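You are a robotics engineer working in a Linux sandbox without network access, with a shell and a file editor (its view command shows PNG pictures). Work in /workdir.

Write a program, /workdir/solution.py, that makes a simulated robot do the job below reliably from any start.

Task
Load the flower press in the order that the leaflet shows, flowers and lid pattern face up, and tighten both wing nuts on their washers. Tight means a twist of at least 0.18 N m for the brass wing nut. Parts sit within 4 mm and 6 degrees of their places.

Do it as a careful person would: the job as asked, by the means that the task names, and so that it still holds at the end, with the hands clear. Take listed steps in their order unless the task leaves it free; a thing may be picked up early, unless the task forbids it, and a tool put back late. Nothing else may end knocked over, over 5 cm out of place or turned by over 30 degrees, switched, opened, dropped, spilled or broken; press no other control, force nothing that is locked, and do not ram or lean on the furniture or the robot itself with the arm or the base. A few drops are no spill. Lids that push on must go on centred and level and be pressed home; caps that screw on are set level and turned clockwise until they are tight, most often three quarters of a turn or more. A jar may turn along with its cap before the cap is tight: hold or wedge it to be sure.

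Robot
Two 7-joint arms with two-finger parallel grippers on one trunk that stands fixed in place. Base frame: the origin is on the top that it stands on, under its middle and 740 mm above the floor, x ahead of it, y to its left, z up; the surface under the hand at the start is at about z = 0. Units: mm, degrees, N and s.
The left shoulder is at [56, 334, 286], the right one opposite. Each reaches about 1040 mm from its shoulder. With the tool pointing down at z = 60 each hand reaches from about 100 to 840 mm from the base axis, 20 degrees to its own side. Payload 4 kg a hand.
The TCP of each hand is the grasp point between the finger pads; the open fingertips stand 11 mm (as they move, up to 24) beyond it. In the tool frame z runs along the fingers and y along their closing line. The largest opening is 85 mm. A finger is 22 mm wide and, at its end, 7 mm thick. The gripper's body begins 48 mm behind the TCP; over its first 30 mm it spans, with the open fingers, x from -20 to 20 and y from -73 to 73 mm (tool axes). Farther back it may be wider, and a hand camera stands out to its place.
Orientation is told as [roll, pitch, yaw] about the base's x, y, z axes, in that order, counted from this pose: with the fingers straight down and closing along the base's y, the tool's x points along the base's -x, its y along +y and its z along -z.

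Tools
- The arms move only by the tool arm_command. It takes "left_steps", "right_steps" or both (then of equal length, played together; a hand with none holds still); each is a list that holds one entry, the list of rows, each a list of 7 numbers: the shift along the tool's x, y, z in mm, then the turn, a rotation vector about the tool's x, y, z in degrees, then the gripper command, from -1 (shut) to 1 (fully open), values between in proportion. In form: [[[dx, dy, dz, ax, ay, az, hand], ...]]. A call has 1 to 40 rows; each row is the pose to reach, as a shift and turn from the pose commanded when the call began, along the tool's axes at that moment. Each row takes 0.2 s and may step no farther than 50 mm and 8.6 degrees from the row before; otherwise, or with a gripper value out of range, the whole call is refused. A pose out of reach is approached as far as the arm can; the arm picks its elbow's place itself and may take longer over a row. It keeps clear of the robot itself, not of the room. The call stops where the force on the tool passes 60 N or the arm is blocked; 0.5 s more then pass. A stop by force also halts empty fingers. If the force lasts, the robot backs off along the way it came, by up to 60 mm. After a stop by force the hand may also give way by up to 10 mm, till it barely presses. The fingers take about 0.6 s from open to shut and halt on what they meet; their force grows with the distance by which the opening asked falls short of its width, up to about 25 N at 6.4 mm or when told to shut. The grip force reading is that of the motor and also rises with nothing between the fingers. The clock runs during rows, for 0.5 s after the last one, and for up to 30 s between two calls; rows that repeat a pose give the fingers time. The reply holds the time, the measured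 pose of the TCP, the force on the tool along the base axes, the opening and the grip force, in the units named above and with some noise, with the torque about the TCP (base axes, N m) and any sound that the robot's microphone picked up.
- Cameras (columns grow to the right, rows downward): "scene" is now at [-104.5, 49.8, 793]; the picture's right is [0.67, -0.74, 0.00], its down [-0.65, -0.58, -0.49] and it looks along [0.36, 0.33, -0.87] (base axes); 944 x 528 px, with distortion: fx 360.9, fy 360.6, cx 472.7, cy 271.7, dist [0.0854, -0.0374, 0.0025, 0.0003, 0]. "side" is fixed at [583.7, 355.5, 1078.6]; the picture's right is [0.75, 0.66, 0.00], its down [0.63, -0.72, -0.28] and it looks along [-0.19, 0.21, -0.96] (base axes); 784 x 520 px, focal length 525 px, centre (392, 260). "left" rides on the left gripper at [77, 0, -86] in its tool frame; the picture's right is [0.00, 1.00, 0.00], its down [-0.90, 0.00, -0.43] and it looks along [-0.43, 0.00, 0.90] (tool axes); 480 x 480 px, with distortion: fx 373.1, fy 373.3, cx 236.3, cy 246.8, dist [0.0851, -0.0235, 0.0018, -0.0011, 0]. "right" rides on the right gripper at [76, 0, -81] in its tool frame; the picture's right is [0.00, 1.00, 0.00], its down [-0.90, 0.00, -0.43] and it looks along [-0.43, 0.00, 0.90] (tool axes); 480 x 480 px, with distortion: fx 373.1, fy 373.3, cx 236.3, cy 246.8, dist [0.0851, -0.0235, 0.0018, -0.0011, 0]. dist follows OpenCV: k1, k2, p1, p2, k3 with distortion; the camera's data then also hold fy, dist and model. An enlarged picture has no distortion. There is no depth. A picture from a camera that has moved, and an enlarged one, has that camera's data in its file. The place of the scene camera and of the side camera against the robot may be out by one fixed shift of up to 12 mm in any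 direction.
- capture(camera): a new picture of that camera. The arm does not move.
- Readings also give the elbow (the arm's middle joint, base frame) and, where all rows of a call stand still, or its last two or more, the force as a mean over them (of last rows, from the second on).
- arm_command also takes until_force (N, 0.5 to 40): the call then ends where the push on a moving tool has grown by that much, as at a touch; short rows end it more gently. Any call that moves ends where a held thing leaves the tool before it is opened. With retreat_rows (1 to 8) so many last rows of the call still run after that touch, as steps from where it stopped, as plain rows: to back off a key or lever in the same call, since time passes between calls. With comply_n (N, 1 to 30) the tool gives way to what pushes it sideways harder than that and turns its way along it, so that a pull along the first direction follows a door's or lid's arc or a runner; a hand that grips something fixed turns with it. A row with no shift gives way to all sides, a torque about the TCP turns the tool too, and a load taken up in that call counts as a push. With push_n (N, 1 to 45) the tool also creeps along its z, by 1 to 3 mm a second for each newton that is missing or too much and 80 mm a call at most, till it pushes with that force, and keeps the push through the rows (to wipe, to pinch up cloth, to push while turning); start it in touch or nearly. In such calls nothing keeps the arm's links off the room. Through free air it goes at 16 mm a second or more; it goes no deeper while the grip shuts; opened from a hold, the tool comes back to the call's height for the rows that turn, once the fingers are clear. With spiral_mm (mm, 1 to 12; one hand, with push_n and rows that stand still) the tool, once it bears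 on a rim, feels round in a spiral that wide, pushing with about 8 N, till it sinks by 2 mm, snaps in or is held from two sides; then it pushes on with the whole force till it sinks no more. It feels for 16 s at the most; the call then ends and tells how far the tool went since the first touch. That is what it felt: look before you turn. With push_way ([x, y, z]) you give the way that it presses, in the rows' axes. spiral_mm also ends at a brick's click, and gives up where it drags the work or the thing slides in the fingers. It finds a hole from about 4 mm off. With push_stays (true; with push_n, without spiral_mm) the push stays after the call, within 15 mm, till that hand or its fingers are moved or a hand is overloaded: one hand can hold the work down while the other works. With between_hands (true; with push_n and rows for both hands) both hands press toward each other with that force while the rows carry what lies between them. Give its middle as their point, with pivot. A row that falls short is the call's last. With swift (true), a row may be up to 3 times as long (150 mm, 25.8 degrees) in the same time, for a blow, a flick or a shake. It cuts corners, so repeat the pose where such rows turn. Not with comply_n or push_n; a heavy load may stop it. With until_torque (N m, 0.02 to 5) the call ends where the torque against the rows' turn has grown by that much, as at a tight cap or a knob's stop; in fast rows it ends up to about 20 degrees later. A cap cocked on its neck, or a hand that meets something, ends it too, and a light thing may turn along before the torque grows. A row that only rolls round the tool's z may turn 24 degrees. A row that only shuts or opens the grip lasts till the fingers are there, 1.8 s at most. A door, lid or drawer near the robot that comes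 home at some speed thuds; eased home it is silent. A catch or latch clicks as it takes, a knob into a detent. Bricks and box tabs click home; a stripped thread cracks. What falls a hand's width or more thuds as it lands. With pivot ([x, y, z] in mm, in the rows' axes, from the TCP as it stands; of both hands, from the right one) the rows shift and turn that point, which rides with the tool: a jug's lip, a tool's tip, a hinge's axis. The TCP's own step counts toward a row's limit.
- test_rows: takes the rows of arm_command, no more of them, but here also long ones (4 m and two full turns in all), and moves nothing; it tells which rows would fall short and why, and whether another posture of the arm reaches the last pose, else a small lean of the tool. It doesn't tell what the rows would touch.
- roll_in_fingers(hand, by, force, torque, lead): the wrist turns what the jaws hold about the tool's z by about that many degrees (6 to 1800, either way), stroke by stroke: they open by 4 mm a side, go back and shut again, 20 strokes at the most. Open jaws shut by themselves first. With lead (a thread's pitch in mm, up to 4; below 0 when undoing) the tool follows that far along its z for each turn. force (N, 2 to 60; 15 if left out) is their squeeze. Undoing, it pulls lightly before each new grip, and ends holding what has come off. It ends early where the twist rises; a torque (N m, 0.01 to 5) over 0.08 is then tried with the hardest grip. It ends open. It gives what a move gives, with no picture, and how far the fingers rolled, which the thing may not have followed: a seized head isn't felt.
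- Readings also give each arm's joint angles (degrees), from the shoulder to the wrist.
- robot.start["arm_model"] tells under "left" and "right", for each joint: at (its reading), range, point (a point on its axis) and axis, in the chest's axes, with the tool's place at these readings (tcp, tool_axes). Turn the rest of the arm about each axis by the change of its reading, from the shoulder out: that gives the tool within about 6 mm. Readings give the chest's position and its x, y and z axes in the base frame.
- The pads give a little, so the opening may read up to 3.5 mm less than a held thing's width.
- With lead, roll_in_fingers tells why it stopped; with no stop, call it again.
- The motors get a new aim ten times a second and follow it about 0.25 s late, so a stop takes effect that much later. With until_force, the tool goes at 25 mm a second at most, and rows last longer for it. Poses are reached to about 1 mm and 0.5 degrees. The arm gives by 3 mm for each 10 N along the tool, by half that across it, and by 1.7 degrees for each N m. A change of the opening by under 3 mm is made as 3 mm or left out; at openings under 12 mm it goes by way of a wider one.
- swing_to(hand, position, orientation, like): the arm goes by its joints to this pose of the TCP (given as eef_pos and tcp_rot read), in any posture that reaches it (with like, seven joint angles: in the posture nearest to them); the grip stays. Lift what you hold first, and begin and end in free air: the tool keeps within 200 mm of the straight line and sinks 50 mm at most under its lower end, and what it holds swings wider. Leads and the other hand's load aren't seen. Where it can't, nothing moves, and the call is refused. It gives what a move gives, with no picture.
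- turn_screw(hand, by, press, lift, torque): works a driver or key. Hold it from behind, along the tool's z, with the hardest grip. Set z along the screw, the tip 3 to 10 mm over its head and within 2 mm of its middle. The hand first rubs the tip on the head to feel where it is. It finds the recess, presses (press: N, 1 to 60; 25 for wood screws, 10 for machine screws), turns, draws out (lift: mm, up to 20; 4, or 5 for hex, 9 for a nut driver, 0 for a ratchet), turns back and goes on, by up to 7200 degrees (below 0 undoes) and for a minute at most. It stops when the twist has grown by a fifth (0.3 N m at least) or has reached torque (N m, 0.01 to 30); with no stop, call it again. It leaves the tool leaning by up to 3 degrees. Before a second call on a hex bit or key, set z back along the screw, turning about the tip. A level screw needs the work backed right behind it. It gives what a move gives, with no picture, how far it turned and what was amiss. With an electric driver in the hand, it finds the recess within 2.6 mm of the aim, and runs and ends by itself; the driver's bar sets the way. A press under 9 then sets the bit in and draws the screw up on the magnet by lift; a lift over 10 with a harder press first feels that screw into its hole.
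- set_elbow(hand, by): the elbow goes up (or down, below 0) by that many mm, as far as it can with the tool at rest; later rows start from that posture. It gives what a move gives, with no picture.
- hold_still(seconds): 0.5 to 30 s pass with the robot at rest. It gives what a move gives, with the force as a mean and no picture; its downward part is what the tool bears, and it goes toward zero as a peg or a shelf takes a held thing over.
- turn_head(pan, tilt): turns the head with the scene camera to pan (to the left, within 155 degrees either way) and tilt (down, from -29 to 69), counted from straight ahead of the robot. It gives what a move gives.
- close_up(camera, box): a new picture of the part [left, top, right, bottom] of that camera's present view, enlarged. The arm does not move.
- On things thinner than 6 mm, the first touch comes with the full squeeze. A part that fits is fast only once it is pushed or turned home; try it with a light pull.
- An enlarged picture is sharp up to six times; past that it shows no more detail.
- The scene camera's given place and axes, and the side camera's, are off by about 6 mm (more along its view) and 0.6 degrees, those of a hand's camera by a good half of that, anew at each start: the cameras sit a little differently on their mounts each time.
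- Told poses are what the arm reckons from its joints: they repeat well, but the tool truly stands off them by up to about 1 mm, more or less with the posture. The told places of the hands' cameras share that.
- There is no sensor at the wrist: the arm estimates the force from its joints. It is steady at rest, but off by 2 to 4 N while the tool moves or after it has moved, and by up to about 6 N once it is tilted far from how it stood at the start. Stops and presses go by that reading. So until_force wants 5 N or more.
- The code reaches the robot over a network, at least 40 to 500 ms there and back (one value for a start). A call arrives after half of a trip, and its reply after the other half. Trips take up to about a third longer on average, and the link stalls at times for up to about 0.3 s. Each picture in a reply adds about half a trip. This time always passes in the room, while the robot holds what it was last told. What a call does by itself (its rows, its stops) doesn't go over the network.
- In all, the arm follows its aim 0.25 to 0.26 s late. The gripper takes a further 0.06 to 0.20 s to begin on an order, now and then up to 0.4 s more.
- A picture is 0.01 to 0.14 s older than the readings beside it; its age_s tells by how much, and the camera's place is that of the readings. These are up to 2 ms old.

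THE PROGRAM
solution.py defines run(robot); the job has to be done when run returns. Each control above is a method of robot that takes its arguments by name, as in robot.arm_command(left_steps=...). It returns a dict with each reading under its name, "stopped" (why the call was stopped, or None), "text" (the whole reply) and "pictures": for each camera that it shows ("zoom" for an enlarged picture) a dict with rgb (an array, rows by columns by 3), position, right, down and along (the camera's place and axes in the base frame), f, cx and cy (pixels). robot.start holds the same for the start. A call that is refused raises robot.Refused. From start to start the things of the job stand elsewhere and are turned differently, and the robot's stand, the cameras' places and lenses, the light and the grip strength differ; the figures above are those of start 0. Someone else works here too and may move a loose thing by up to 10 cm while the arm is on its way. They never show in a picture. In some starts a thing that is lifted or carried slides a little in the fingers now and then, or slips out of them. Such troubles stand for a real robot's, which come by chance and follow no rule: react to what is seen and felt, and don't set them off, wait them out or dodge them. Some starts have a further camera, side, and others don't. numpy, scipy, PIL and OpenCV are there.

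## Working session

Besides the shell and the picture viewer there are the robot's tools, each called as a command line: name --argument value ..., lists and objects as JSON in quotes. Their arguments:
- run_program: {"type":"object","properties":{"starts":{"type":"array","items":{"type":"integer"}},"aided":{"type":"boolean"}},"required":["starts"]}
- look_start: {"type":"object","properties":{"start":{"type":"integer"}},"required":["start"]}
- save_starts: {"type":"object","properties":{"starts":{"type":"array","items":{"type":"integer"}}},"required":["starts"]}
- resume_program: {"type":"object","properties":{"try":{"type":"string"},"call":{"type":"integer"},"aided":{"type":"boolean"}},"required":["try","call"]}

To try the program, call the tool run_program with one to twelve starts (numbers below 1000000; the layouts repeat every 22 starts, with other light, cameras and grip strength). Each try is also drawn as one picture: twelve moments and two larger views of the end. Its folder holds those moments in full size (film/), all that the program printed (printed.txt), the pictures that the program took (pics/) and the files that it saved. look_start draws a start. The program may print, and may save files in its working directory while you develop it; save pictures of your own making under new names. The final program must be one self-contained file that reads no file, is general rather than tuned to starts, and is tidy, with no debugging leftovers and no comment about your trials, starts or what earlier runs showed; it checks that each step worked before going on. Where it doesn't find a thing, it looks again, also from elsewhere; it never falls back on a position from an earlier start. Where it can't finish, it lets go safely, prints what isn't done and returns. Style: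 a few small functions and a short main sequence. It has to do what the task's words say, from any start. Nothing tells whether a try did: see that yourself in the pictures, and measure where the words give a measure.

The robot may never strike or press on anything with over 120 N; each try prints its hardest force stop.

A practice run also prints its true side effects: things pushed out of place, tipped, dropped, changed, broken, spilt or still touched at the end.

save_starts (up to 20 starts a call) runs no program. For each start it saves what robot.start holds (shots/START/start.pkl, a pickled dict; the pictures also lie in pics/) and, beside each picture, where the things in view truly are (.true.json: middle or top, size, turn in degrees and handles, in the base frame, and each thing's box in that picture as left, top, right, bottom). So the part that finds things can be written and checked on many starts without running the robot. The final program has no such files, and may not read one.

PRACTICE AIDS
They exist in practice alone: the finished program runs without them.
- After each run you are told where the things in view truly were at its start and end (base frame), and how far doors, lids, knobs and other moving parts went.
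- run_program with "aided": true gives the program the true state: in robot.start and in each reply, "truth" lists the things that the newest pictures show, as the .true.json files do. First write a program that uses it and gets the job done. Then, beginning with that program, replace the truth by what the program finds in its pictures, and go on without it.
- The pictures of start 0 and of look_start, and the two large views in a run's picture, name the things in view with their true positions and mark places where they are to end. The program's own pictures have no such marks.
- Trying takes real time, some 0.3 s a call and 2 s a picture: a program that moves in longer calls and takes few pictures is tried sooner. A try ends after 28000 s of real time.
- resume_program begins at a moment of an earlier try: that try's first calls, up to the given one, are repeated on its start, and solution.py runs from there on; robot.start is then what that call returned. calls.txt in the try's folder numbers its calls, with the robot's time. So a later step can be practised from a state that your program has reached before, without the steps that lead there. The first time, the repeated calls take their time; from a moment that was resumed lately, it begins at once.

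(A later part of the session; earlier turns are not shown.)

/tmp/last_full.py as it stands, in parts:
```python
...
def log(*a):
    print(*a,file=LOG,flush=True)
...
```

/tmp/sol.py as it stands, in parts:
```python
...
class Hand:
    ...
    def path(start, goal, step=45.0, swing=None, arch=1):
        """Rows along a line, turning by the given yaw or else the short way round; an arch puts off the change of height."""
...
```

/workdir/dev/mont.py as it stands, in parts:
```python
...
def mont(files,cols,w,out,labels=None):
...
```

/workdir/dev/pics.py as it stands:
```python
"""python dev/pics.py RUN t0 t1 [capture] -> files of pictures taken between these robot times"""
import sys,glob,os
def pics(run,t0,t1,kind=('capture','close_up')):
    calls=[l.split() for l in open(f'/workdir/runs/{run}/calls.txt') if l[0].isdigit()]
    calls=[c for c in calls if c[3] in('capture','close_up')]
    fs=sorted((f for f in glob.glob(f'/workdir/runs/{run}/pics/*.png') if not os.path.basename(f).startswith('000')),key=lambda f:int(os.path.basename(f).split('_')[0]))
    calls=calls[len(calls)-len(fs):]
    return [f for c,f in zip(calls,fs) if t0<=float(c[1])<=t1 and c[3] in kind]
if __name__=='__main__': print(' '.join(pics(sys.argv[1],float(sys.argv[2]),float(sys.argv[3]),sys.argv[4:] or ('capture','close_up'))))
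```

View /workdir/view/a.png

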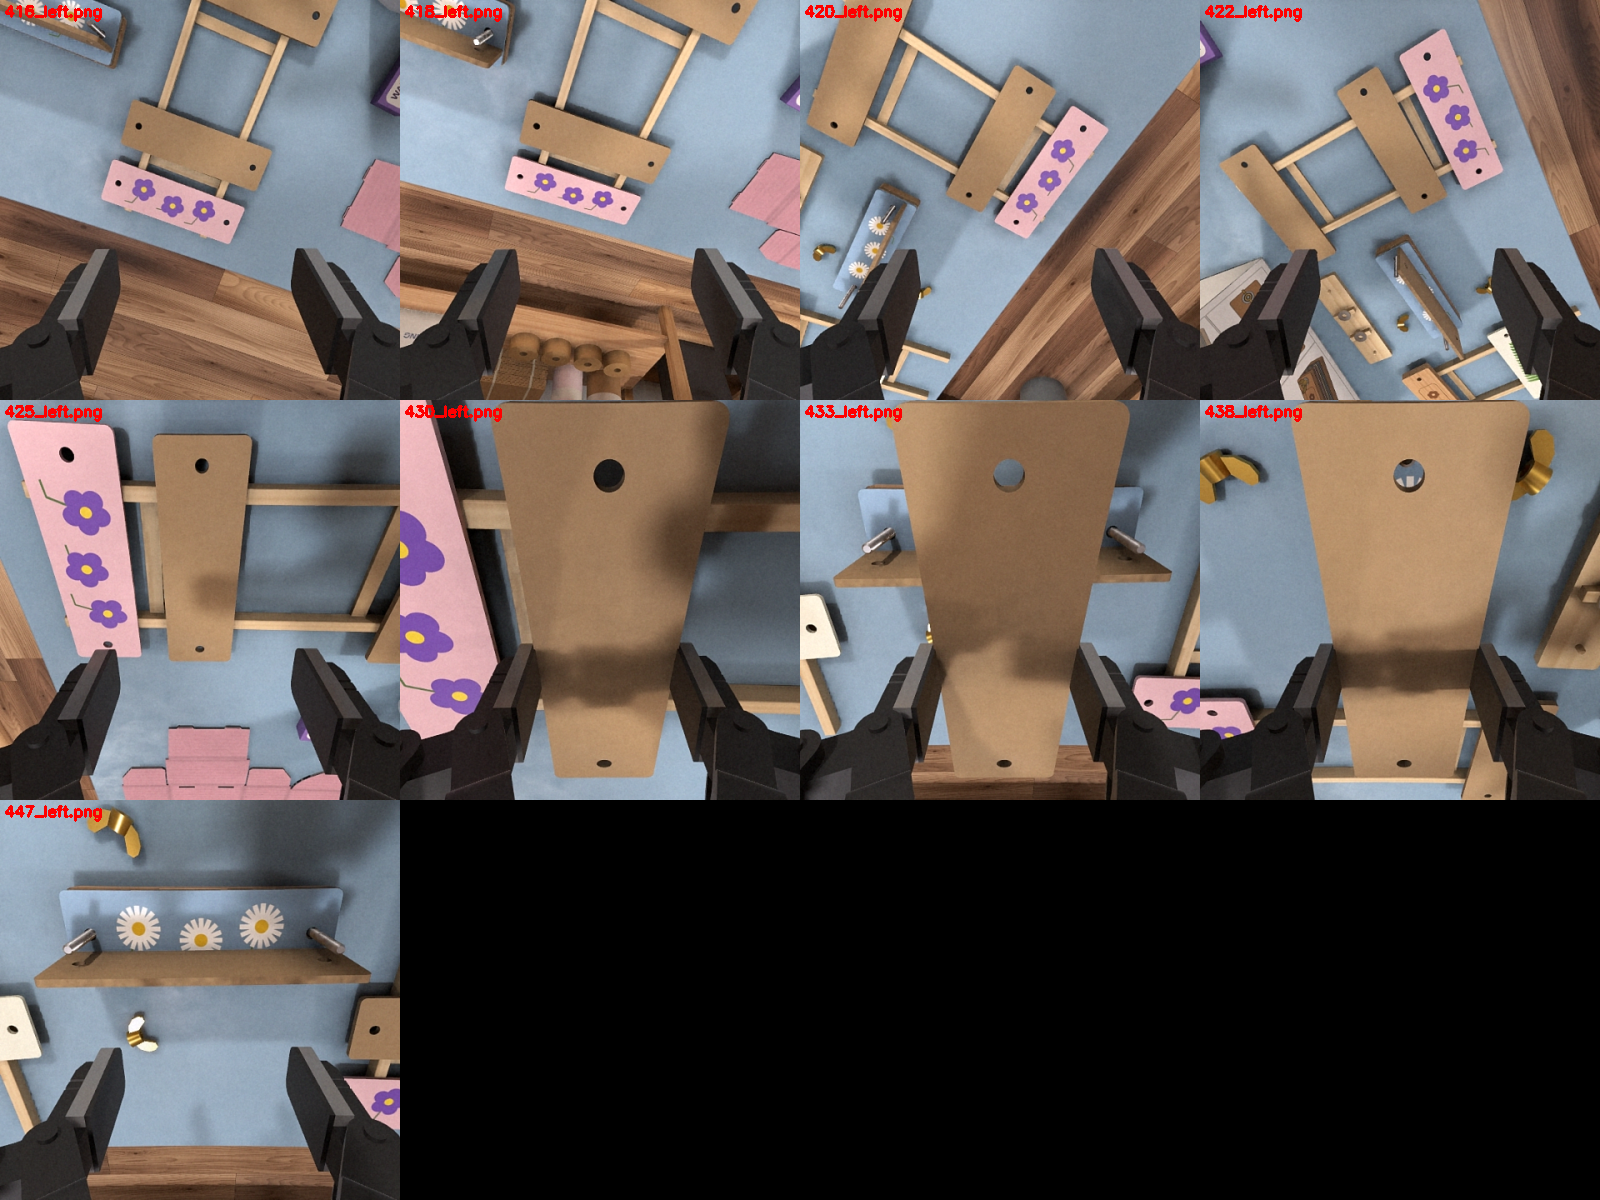

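```bash
cd /workdir && fs=$(python dev/pics.py 051_start62 170 265 capture); echo $fs; python dev/mont.py view/a.png 4 400 $fs; cat dev/ld.py; cat dev/x13.py; cat dev/x11.py; cat dev/mk.py; cat dev/inj.py
```

```text
/workdir/runs/051_start62/pics/126_left.png /workdir/runs/051_start62/pics/129_left.png /workdir/runs/051_start62/pics/134_left.png /workdir/runs/051_start62/pics/142_left.png /workdir/runs/051_start62/pics/148_left.png /workdir/runs/051_start62/pics/150_left.png /workdir/runs/051_start62/pics/153_left.png /workdir/runs/051_start62/pics/156_left.png /workdir/runs/051_start62/pics/159_left.png
import sys,glob,pickle,numpy as np,cv2,os,time
sys.path.insert(0,'/workdir/dev')
from mont import mont
np.set_printoptions(precision=2,suppress=True,linewidth=200)
for _f in sorted(glob.glob('/workdir/src/*.py')): exec(compile(open(_f).read(),_f,'exec'))
def log(*a): print(*a)
def load(path,mount=None):
    d=pickle.load(open(path,'rb'))
    v=View.__new__(View);v.__dict__.update(d)
    if 'tcp' in d: v.tool=Pose(d['tcp'],d['tool'])
    else: v.tool=Pose(*d['tool'])
    v.told=Pose(*d['told'])
    if mount is not None: v.correct(mount)
    v.prepare();return v
def bgr(v): return np.ascontiguousarray(v.rgb[:,:,::-1])
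def draw(v,shape,pose,im=None,col=(0,255,0),up=1):
    if im is None:
        im=bgr(v);im[v.clear==0]=im[v.clear==0]//4*3+np.array([0,0,40],np.uint8)
        im=cv2.resize(im,None,fx=up,fy=up,interpolation=cv2.INTER_CUBIC)
    if pose is not None:
        pts,_=shape.edges(v,pose)
        for u in ((v.project(pose.at(pts))+.5)*up-.5).round().astype(int):
            if 0<=u[0]<im.shape[1] and 0<=u[1]<im.shape[0]: im[u[1],u[0]]=col
    return im
def ps(p): return f'{p.place} ypr{angles_of(p.axes@DOWNWARD)} s{p.support:.2f}/{p.seen:.2f}'
import json
def ckd(run,name): return eval(open(f'/workdir/runs/{run}/ck_{name}.txt').read())
def upp(p): return Pose(p[0],np.array(p[1]))
def pic(run,name,gap,d):
    j=json.load(open(f'/workdir/runs/{run}/pics/{name}.json')); j['rgb']=cv2.imread(f'/workdir/runs/{run}/pics/{name}.png')[:,:,::-1].copy()
    class H: pass
    h=H();h.gap=gap;h.camera=upp(d['camera']);h.mount=np.array(d['mount']);h.now=camera_pose(j)@h.camera.inverse()
    return View(j,h)
def _pl(p): return None
STATE={'side': 'left', 'shoulder': [55.9, 333.59999999999997, 285.8], 'mount': [0, 0, 0, 0, 0, 0], 'camera': [[76.2, 0.3000000000000682, -87.5], [[-0.0012881698017391044, -0.9030725237115607, -0.4294861552318013], [0.9999985903797606, -0.0007007680332245733, -0.001525831791375637], [0.0010769665982979792, -0.4294875153498604, 0.9030721534304718]]], 'aim': None, 'aim_gap': 45.0, 'bench': {'top': ('V', 52.6), 'press': ('P', [[419, 601, 0], [[-0.32556815445715664, -0.9455185755993168, 0.0], [0.9455185755993168, -0.32556815445715664, 0.0], [0.0, 0.0, 1.0]]])}}
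def air(hand,nut,tag,step):
    T=[]
    for turned in range(step,181,step):
        hand.move(on_wings(nut,turned),step=4); T.append(hand.torque[2])
    log('AIR',tag,'mean %.3f'%np.mean(T),np.array(T))
    swing_back(hand,nut)
def run(robot):
    b=resume(robot,STATE); hand=b.hand; end=1
    nut=Pose(hand.now.at([0,0,finger_length(4)])-UP*11.5,spin(angles_of(hand.now.axes)[0])); hand.aim=on_wings(nut)
    say(hand,'start'); lean=b.press.axes[:,1]*-3*end
    for stroke in range(2):
        shut_on_wings(hand); give=np.zeros(3); T=[]
        for turned in [0]*5+list(range(10,181 if stroke==0 else 81,10)):
            give+=(hand.force-UP*PUSH)/[3,3,4]*(0.3 if turned else 1)
            hand.move(on_wings(nut,turned,0,lean)+give,step=4); T.append(hand.torque[2])
            log('  firm',turned,hand.force,hand.torque,give,hand.gap)
        hand.move(on_wings(nut,turned-10,0,lean)+give); let_go_of_wings(hand,nut,turned-10)
        log('FIRM',stroke,np.array(T[:5]),'mean %.3f'%np.mean(T[5:]),np.array(T[5:]))
        if stroke==0:
            nut=swing_back(hand,nut); air(hand,nut,'10',10); air(hand,nut,'20',20)
    hand.move(hand.aim+UP*60); nut_on(b,end)
import zlib
class Inj:
    """dev only: lets the held thing fall at a random row of the carry"""
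    def __init__(s,robot):
        s.r=robot; s.count=None; s.rng=np.random.default_rng(zlib.crc32(robot.start['pictures']['scene']['rgb'].tobytes())+SEED)
    def __getattr__(s,k): return getattr(s.r,k)
    def arm_command(s,**kw):
        key=[k for k in kw if k.endswith('_steps')][0]; rows=kw[key][0]; side=key.split('_')[0]
        if s.count is not None and s.bench.holds() and len(rows)>3 and 'until_force' not in kw:
            if s.count<len(rows)-2:
                k=s.count; s.count=None; g=rows[0][6]; op=min((s.bench.hand.gap+22)/42.5-1,1)
                rows=rows[:k]+[r[:6]+[op] for r in rows[k:k+2]]
                s.r.arm_command(**{key:[rows]})
                s.r.hold_still(seconds=0.5)
                rep=dict(s.r.arm_command(**{key:[[[0,0,0,0,0,0,g]]]}))
                rep['stopped']='injected: the held thing left the tool'
                log('INJECT',k,rep[side+'_eef_pos'])
                return rep
            s.count-=len(rows)-2
        return s.r.arm_command(**kw)
SEED=0

def run(robot):
    robot=Inj(robot)
    side = 'left' if robot.start['pictures']['scene']['along'][1] > 0 else 'right'
    bench = robot.bench = Bench(Hand(robot, side))
    steps = steps_of_job(bench)
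    while steps:
        n=steps[0][0]; R=robot.rng
        robot.count=None
        if 'washer' in n: break
        if 'layer' in n: robot.count=int(R.integers(4,22))
        if not achieve(bench, *steps[0][1:]): break
        log('DONE', steps[0][0], bench.hand.reply['time'])
        steps.pop(0)
        ck(bench, f'left{len(steps)}')
    robot.count=None
    bench.look_at(bench.press.place,380)
import sys,glob
src=''.join(open(f).read() for f in sorted(glob.glob('/workdir/src/*.py')))+open('/workdir/dev/dbg.py').read()
if len(sys.argv)>2:
    txt=open(f'/workdir/runs/{sys.argv[2]}/ck_{sys.argv[3]}.txt').read()
    src+='STATE='+txt+'\n'
    import numpy as np
    t=eval(txt)['time']
    calls=[l.split() for l in open(f'/workdir/runs/{sys.argv[2]}/calls.txt') if l[0].isdigit()]
    c=[l for l in calls if l[3]=='hold_still' and abs(float(l[1])-t)<0.6]
    print('resume at',c)
if sys.argv[1]!='-': src+=open(f'/workdir/dev/{sys.argv[1]}.py').read()
open('/workdir/solution.py','w').write(src)
import zlib
class Inj:
    """dev only: lets the held thing fall at a random row of the carry"""
    def __init__(s,robot):
        s.r=robot; s.count=None; s.rng=np.random.default_rng(zlib.crc32(robot.start['pictures']['scene']['rgb'].tobytes())+SEED)
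    def __getattr__(s,k): return getattr(s.r,k)
    def arm_command(s,**kw):
        key=[k for k in kw if k.endswith('_steps')][0]; rows=kw[key][0]; side=key.split('_')[0]
        if s.count is not None and s.bench.holds() and len(rows)>3 and 'until_force' not in kw:
            if s.count<len(rows)-2:
                k=s.count; s.count=None; g=rows[0][6]; op=min((s.bench.hand.gap+22)/42.5-1,1)
                rows=rows[:k]+[r[:6]+[op] for r in rows[k:k+2]]
                s.r.arm_command(**{key:[rows]})
                s.r.hold_still(seconds=0.5)
                rep=dict(s.r.arm_command(**{key:[[[0,0,0,0,0,0,g]]]}))
                rep['stopped']='injected: the held thing left the tool'
                log('INJECT',k,rep[side+'_eef_pos'])
                return rep
            s.count-=len(rows)-2
        return s.r.arm_command(**kw)
SEED=0
```

View /workdir/view/a.png

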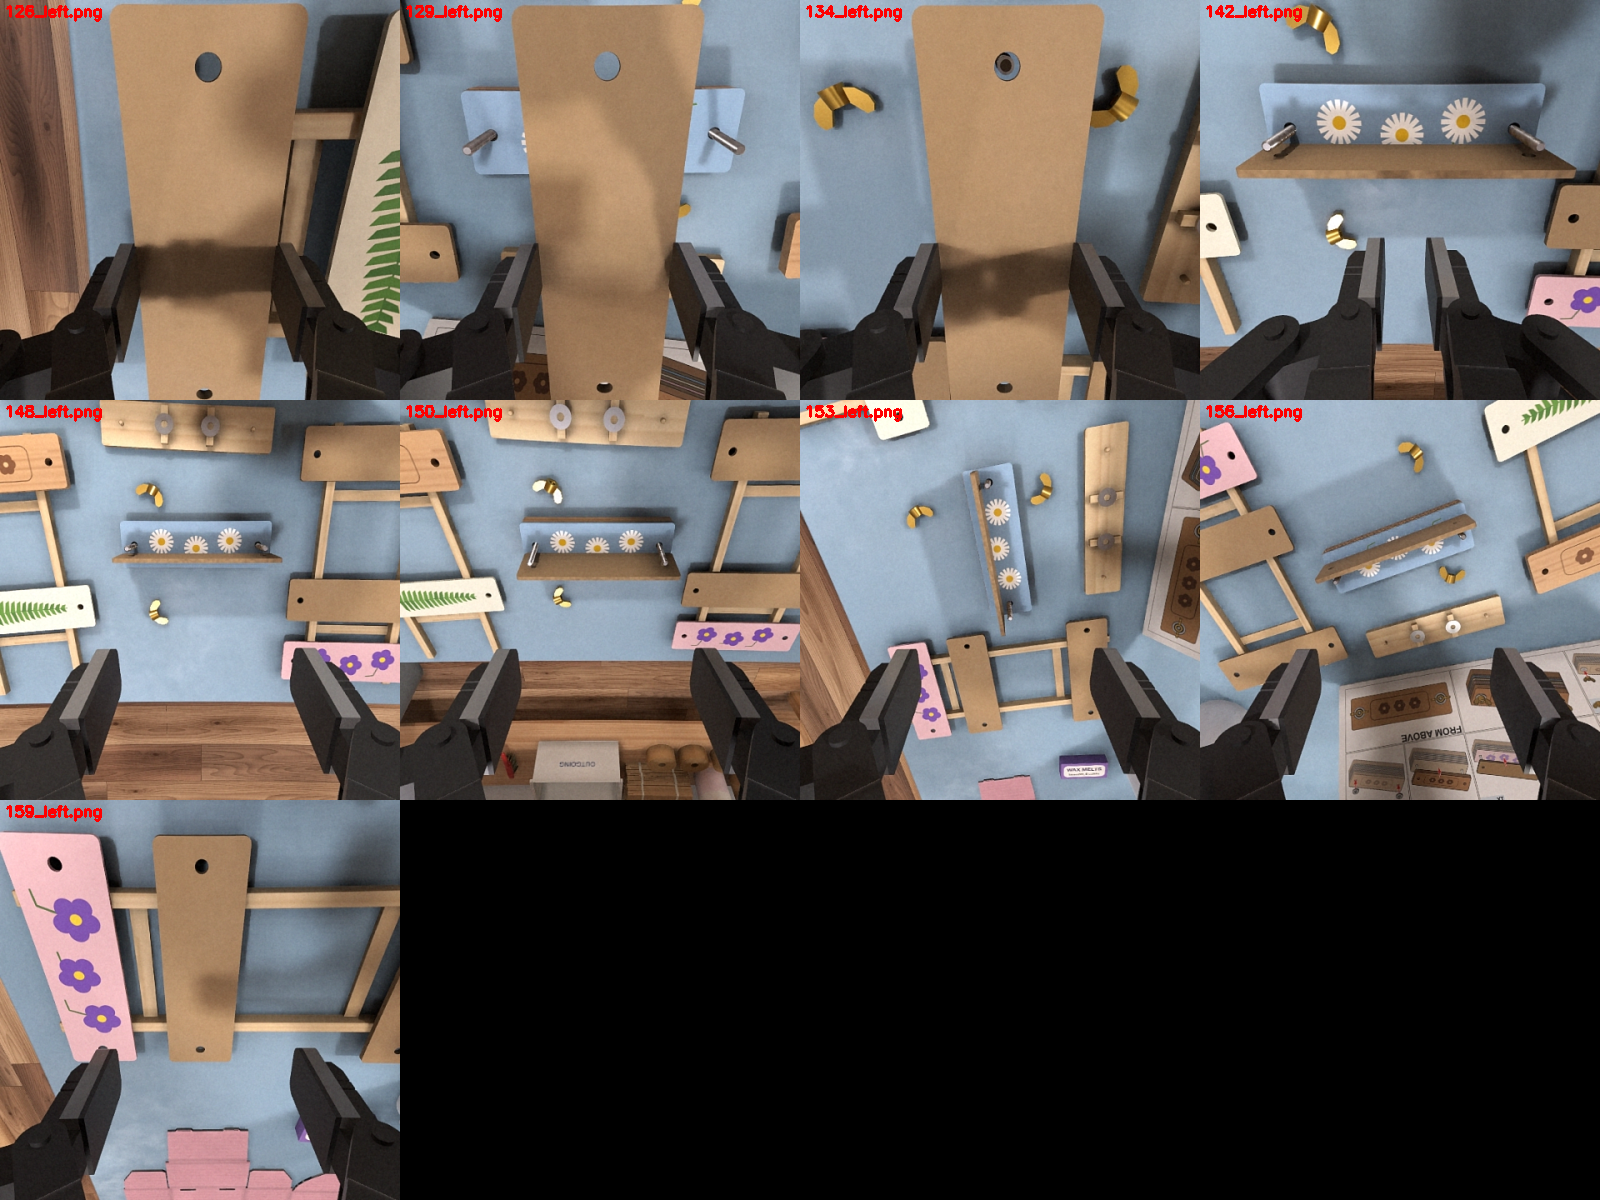

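```bash
cd /workdir && cat > dev/faces2.py <<'E'
"""python dev/faces2.py RUN -> view/b.png: per start, the last look at the stack with each blotter on top (by ground colour only)"""
import sys,glob,os,cv2,numpy as np
sys.path.insert(0,'/workdir/dev'); from mont import mont
ims=[];labs=[]
for run in sorted(glob.glob(f'/workdir/runs/{sys.argv[1]}_start*')):
    fs=sorted((f for f in glob.glob(run+'/pics/*.png') if not os.path.basename(f).startswith('000')),key=lambda f:int(os.path.basename(f).split('_')[0]))
    caps=[f for i,f in enumerate(fs[:-2]) if 'zoom' not in f and 'zoom' in fs[i+1] and 'zoom' in fs[i+2]]
    seq=[]
    for f in caps:
        im=cv2.imread(f).astype(float)
        mid=np.median(im[2:30,200:280].reshape(-1,3),0)
        if mid[2]>mid[0]: continue      # a layer in the fingers fills the top of the picture
        c=np.median(np.vstack([im[112:122,170:310].reshape(-1,3),im[140:190,105:120].reshape(-1,3),im[140:190,360:375].reshape(-1,3)]),0)
        brown=np.log((c[0]+8)/(c[2]+8))<-0.3
        seq.append((f,brown))
    picks=[f for (f,b),(g,b2) in zip(seq,seq[1:]+[(None,True)]) if not b and b2]
    picks=picks[-3:]
    for f in picks+[None]*(3-len(picks)):
        ims.append(cv2.imread(f)[85:255,30:450] if f else np.zeros((170,420,3),np.uint8)); labs.append(run.split('start')[1]+' '+(os.path.basename(f)[:3] if f else ''))
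mont(ims,6,260,'/workdir/view/b.png',labs)
E
python dev/faces2.py 051
```

```text
(no output)
```

View /workdir/view/b.png

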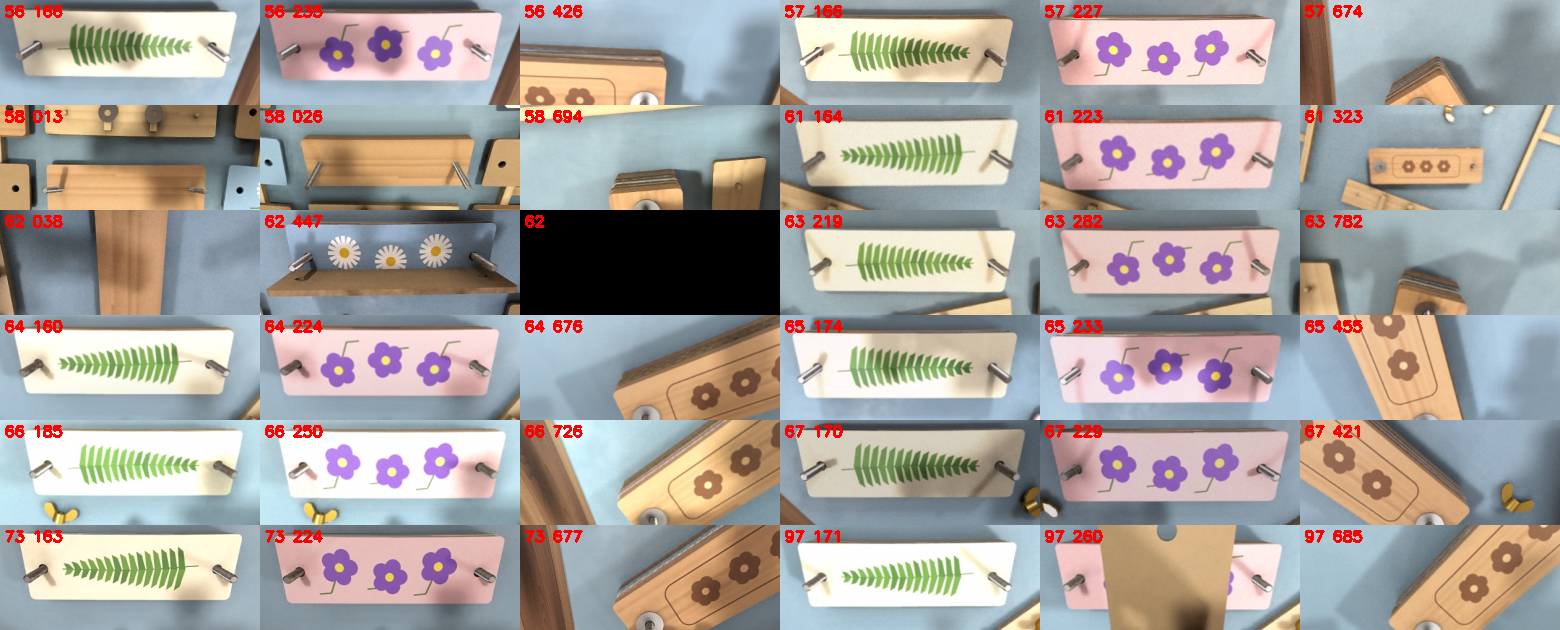

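```bash
cd /workdir && cat > dev/faces2.py <<'E'
"""python dev/faces2.py RUN -> view/b.png: per start, the look at the stack after each release"""
import sys,glob,os,cv2,json,re,numpy as np
sys.path.insert(0,'/workdir/dev'); from mont import mont
ims=[];labs=[]
for run in sorted(glob.glob(f'/workdir/runs/{sys.argv[1]}_start*')):
    if not os.path.exists(run+'/calls.txt'): continue
    fs=sorted((f for f in glob.glob(run+'/pics/*.png') if not os.path.basename(f).startswith('000')),key=lambda f:int(os.path.basename(f).split('_')[0]))
    t=''.join('z' if 'zoom' in f else 'C' for f in fs)
    picks=[fs[m.start()+4] for m in re.finditer('(?=zCCzCzz)',t)][:9]
    for f in picks+[None]*(9-len(picks)):
        ims.append(cv2.imread(f)[85:255,30:450] if f else np.zeros((170,420,3),np.uint8)); labs.append(run.split('start')[1] if picks and f==picks[0] else '')
mont(ims,9,170,'/workdir/view/b.png',labs)
E
python dev/faces2.py 051
```

```text
(no output)
```

View /workdir/view/b.png

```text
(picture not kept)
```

```bash
cd /workdir && cat src/b_fit.py; cat dev/dbg.py; cat dev/final.py
```

```text
# Fitting shapes to pictures

class Shape:
    """What draws a thing's edges in a picture: closed lines, and the outlines of convex solids."""

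    def __init__(self, lines=(), solids=(), pitch=1.0):
        self.lines, self.solids, self.pitch = list(lines), list(solids), pitch

    def edges(self, view, pose):
        """Points on the edges in the thing's own frame, and the edges' normals in the picture."""
        drawn = [view.project(pose.at(solid)).astype(np.float32) for solid in self.solids]
        orders = [cv2.convexHull(flat, returnPoints=False)[:, 0] for flat in drawn]
        points, normals = [], []
        lines = [line for line in self.lines if not orders or line[0, 2] < pose.inverse().at(view.eye)[2]]
        for k, loop in enumerate([solid[order] for solid, order in zip(self.solids, orders)] + lines):
            loop = np.vstack([loop, loop[:1]])
            way = np.append(0, np.cumsum(norm(np.diff(loop, axis=0), axis=1)))
            marks = np.arange(self.pitch / 2, way[-1] - 0.05, self.pitch)
            here, ahead = (np.stack([np.interp(marks + d, way, c) for c in loop.T], -1) for d in (0, 0.05))
            flat = view.project(pose.at(here))
            along = view.project(pose.at(ahead)) - flat
            keep = norm(along, axis=1) > 0.3 * np.percentile(norm(along, axis=1), 90) + 1e-9
            for j, order in enumerate(orders):
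                if j != k < len(orders):
                    keep &= np.array([cv2.pointPolygonTest(drawn[j][order], tuple(p), False) < 0 for p in flat], bool)
            points.append(here[keep])
            normals.append(along[keep, ::-1] * [1, -1] / norm(along[keep], axis=1)[:, None])
        return np.vstack(points), np.vstack(normals)


def nearest_edges(view, flat, normals, reach):
    """How far along each normal the best colour edge lies (pixels), how strong it is, and whether it shows."""
    steps = np.arange(-np.ceil(reach) - 3, np.ceil(reach) + 3.1, 0.5)
    lines = flat[:, None] + normals[:, None] * steps[:, None]
    beside = normals[:, None, ::-1] * [1, -1]
    colours = sum(view.pixels(lines + beside * k) for k in (-1, 0, 1)) / 3
    slope = norm(ndimage.gaussian_filter1d(colours, 1.6, axis=1, order=1), axis=2) * 2
    peaks = (slope >= np.roll(slope, 1, 1)) & (slope >= np.roll(slope, -1, 1)) & (np.abs(steps) <= reach)
    best = np.clip(np.argmax(peaks * np.sqrt(slope) * (1 - 0.5 * (steps / (reach + 1)) ** 2), axis=1), 1, len(steps) - 2)
    low, top, high = (slope[np.arange(len(flat)), best + k] for k in (-1, 0, 1))
    shift = steps[best] + 0.25 * np.clip((high - low) / np.maximum(2 * top - low - high, 1e-6), -1, 1)
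    return shift, top * peaks.any(1), view.sees(lines[:, [3, len(steps) // 2, -4]]).all(1)


def refine(views, shape, pose, freedom, reach=4.0, tolerance=0.35):
    """Fit a pose to the pictures' edges; freedom is the spread of its three shifts and three turns in its own axes."""
    freedom = np.array(freedom, float)
    free = np.flatnonzero(freedom)

    def moved(values):
        change = np.zeros(6)
        change[free] = values * freedom[free]
        return pose @ Pose(change[:3], turn(change[3:]))

    def misfit(values):
        now = moved(values)
        return np.concatenate([((view.project(now.at(points)) - goal) * normals).sum(1)
                               for view, points, goal, normals in matches] + [values])

    values = np.zeros(len(free))
    for span in (reach, reach, reach / 2, reach / 4, 0, 0):
        now, matches, hits, total = moved(values), [], [], 1
        for view in views:
            scale = view.focal[0] / norm(now.place - view.eye)
            points, normals = shape.edges(view, now)
            flat = view.project(now.at(points))
            shift, strength, shows = nearest_edges(view, flat, normals, max(span * scale, 2 * tolerance * scale, 2.0))
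            good, unit = shows & (strength > 2.5), max(max(tolerance, span / 3) * scale, 0.7)
            matches.append((view, points[good], (flat + normals * shift[:, None])[good], normals[good] / unit))
            hits.append((good & (np.abs(shift) < unit))[shows])
            total += len(points)
        values = optimize.least_squares(misfit, values, loss='cauchy', f_scale=0.6, max_nfev=8).x
    hits, result = np.concatenate(hits), moved(values)
    result.support, result.seen = hits.sum() / max(len(hits), 8), len(hits) / total
    return result


def seek(view, shape, poses, radius, grain):
    """Where the picture's edges match the shape in one of these poses, shifted level by up to a radius; the best first."""
    centre = poses[0].place
    size = int(max(norm(part, axis=1).max() for part in shape.lines + shape.solids) * 1.3 / grain) + 2
    x, y, colours, shows = view.plan(Pose(centre), [(round(radius / grain) + size) * grain] * 2, grain)
    smooth = cv2.GaussianBlur(np.sqrt(colours), (0, 0), 0.8)
    slopes = (cv2.Sobel(smooth, cv2.CV_32F, 1, 0) + 1j * cv2.Sobel(smooth, cv2.CV_32F, 0, 1)) / 8
    field = (slopes ** 2).sum(2) / ((np.abs(slopes) ** 2).sum(2) + 0.012) * ndimage.binary_erosion(shows, iterations=2)
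    stretch = view.project(centre + np.eye(3)[:2]) - view.project(centre)
    scores = []
    for pose in poses:
        points, normals = shape.edges(view, pose)
        cells = (view.slid(pose.at(points), centre[2]) - centre)[:, :2] / grain
        kernel = np.zeros((2 * size + 1, 2 * size + 1), complex)
        np.add.at(kernel, tuple(np.clip(cells.round().astype(int) + size, 0, 2 * size).T[::-1]),
                  np.exp(2j * np.angle(normals @ stretch.T @ [1, 1j])) / len(points))
        scores.append(cv2.filter2D(field.real, -1, kernel.real) + cv2.filter2D(field.imag, -1, kernel.imag))
    best, which = np.max(scores, 0) * (np.hypot(x, y) <= radius), np.argmax(scores, 0)
    peaks = np.argwhere((best == ndimage.maximum_filter(best, size // 2 + 1)) & (best > 0.15))
    peaks = sorted(map(tuple, peaks), key=lambda at: -best[at])
    return [Pose(poses[which[at]].place + [x[at], y[at], 0], poses[which[at]].axes, best[at]) for at in peaks[:12]]


def locate(view, shape, poses, radius, grain, freedom, count=2):
    """Search round these poses and fit the best matches; the support is zero where there is none."""
    fits = [refine([view], shape, pose, freedom, 5 * grain, grain) for pose in seek(view, shape, poses, radius, grain)[:count]]
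    return max(fits + [Pose(poses[0].place, poses[0].axes)], key=lambda pose: pose.support * min(pose.seen + 0.4, 1))


import pickle as _pk
np.set_printoptions(precision=2,suppress=True,linewidth=200)
_N=[0]
def save(view,name,**extra):
    _N[0]+=1
    d={k:v for k,v in view.__dict__.items() if k not in('colour','clear')}
    d.update(tool=(view.tool.place,view.tool.axes),told=(view.told.place,view.told.axes),**extra)
    _pk.dump(d,open(f'v{_N[0]:03d}_{name}.pkl','wb'))
LOG=open('log.txt','w')
def log(*a):
    print(*a,file=LOG,flush=True)
def ps(p): return f'{p.place} ypr{angles_of(p.axes@DOWNWARD)} s{p.support:.2f}/{p.seen:.2f}'
def say(h,tag):
    log(f"{h.reply['time']:.0f}s",tag,h.now.place,angles_of(h.now.axes).round(1),'err',h.now.place-h.aim.place,'gap',h.gap,'F',h.force,'T',h.torque,'q',h.joints.round().astype(int),(h.reply["stopped"] or "")[:100],"OOR"*("out of reach" in h.reply["text"]))
def _pl(p): return None if p is None else [p.place.tolist(),np.asarray(p.axes).tolist()]
def _up(p): return None if p is None else Pose(p[0],np.array(p[1]))
def ck(b,name):
    h=b.hand
    d=dict(side=h.side,shoulder=h.shoulder.tolist(),mount=h.mount.tolist(),camera=_pl(h.camera),aim=_pl(h.aim),aim_gap=h.aim_gap,time=h.reply['time'],bench={})
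    for k,v in b.__dict__.items():
        if isinstance(v,Pose): d['bench'][k]=('P',_pl(v))
        elif isinstance(v,(set,dict)): d['bench'][k]=('V',v)
        elif isinstance(v,np.ndarray): d['bench'][k]=('A',v.tolist())
        elif isinstance(v,(int,float,str,type(None))): d['bench'][k]=('V',float(v) if isinstance(v,float) else v)
    h.note(h.robot.hold_still(seconds=0.5))
    d['time']=h.reply['time']
    open(f'ck_{name}.txt','w').write(repr(d))
def resume(robot,d):
    h=Hand.__new__(Hand);h.robot=robot;h.side=d['side'];h.sign=1 if h.side=='left' else -1
    h.shoulder=np.array(d['shoulder']);h.burden=np.zeros((1,3));h.mount=np.array(d['mount']);h.camera=_up(d['camera'])
    h.note(robot.hold_still(seconds=0.5));h.aim=_up(d['aim']) or h.now;h.aim_gap=d['aim_gap']
    b=Bench(h)
    for k,(t,v) in d['bench'].items(): setattr(b,k,_up(v) if t=='P' else np.array(v) if t=='A' else v)
    return b
"""Build the final solution.py: src/*.py without the logging statements."""
import ast,glob,builtins,sys
src=''.join(open(f).read() for f in sorted(glob.glob('/workdir/src/*.py')))
def dbg(n):
    if isinstance(n,ast.Expr) and isinstance(n.value,ast.Call) and isinstance(n.value.func,ast.Name): return n.value.func.id in('log','say','save','ck')
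    return isinstance(n,ast.If) and not n.orelse and all(map(dbg,n.body))
drop=set()
for n in ast.walk(ast.parse(src)):
    if isinstance(n,ast.stmt) and dbg(n): drop|=set(range(n.lineno,n.end_lineno+1))
out=''.join(l for k,l in enumerate(src.splitlines(True),1) if k not in drop)
tree=ast.parse(out)
stored={n.id for n in ast.walk(tree) if isinstance(n,ast.Name) and isinstance(n.ctx,ast.Store)}|{n.arg for n in ast.walk(tree) if isinstance(n,ast.arg)}
stored|={n.name for n in ast.walk(tree) if isinstance(n,(ast.FunctionDef,ast.ClassDef,ast.ExceptHandler))}|{(a.asname or a.name) for n in ast.walk(tree) if isinstance(n,(ast.Import,ast.ImportFrom)) for a in n.names}
loaded={n.id for n in ast.walk(tree) if isinstance(n,ast.Name) and isinstance(n.ctx,ast.Load)}; attrs={n.attr for n in ast.walk(tree) if isinstance(n,ast.Attribute) and isinstance(n.ctx,ast.Load)}
print('undefined',loaded-stored-set(dir(builtins)),'unused',stored-loaded-attrs-{None,'_','run'})
for f in ast.walk(tree):
    if isinstance(f,ast.FunctionDef):
        s={n.id for n in ast.walk(f) if isinstance(n,ast.Name) and isinstance(n.ctx,ast.Store)}|{a.arg for a in f.args.args}
        u=s-{n.id for n in ast.walk(f) if isinstance(n,ast.Name) and isinstance(n.ctx,ast.Load)}-{'_','self'}
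        if u: print('unused in',f.name,u)
print('unused attrs',{n.attr for n in ast.walk(tree) if isinstance(n,ast.Attribute) and isinstance(n.ctx,ast.Store)}-attrs)
print(len(out.splitlines()),'lines, longest',max(map(len,out.splitlines())),'over 130:',sum(len(l)>130 for l in out.splitlines()))
open(sys.argv[1] if len(sys.argv)>1 else '/workdir/solution.py','w').write(out)
```

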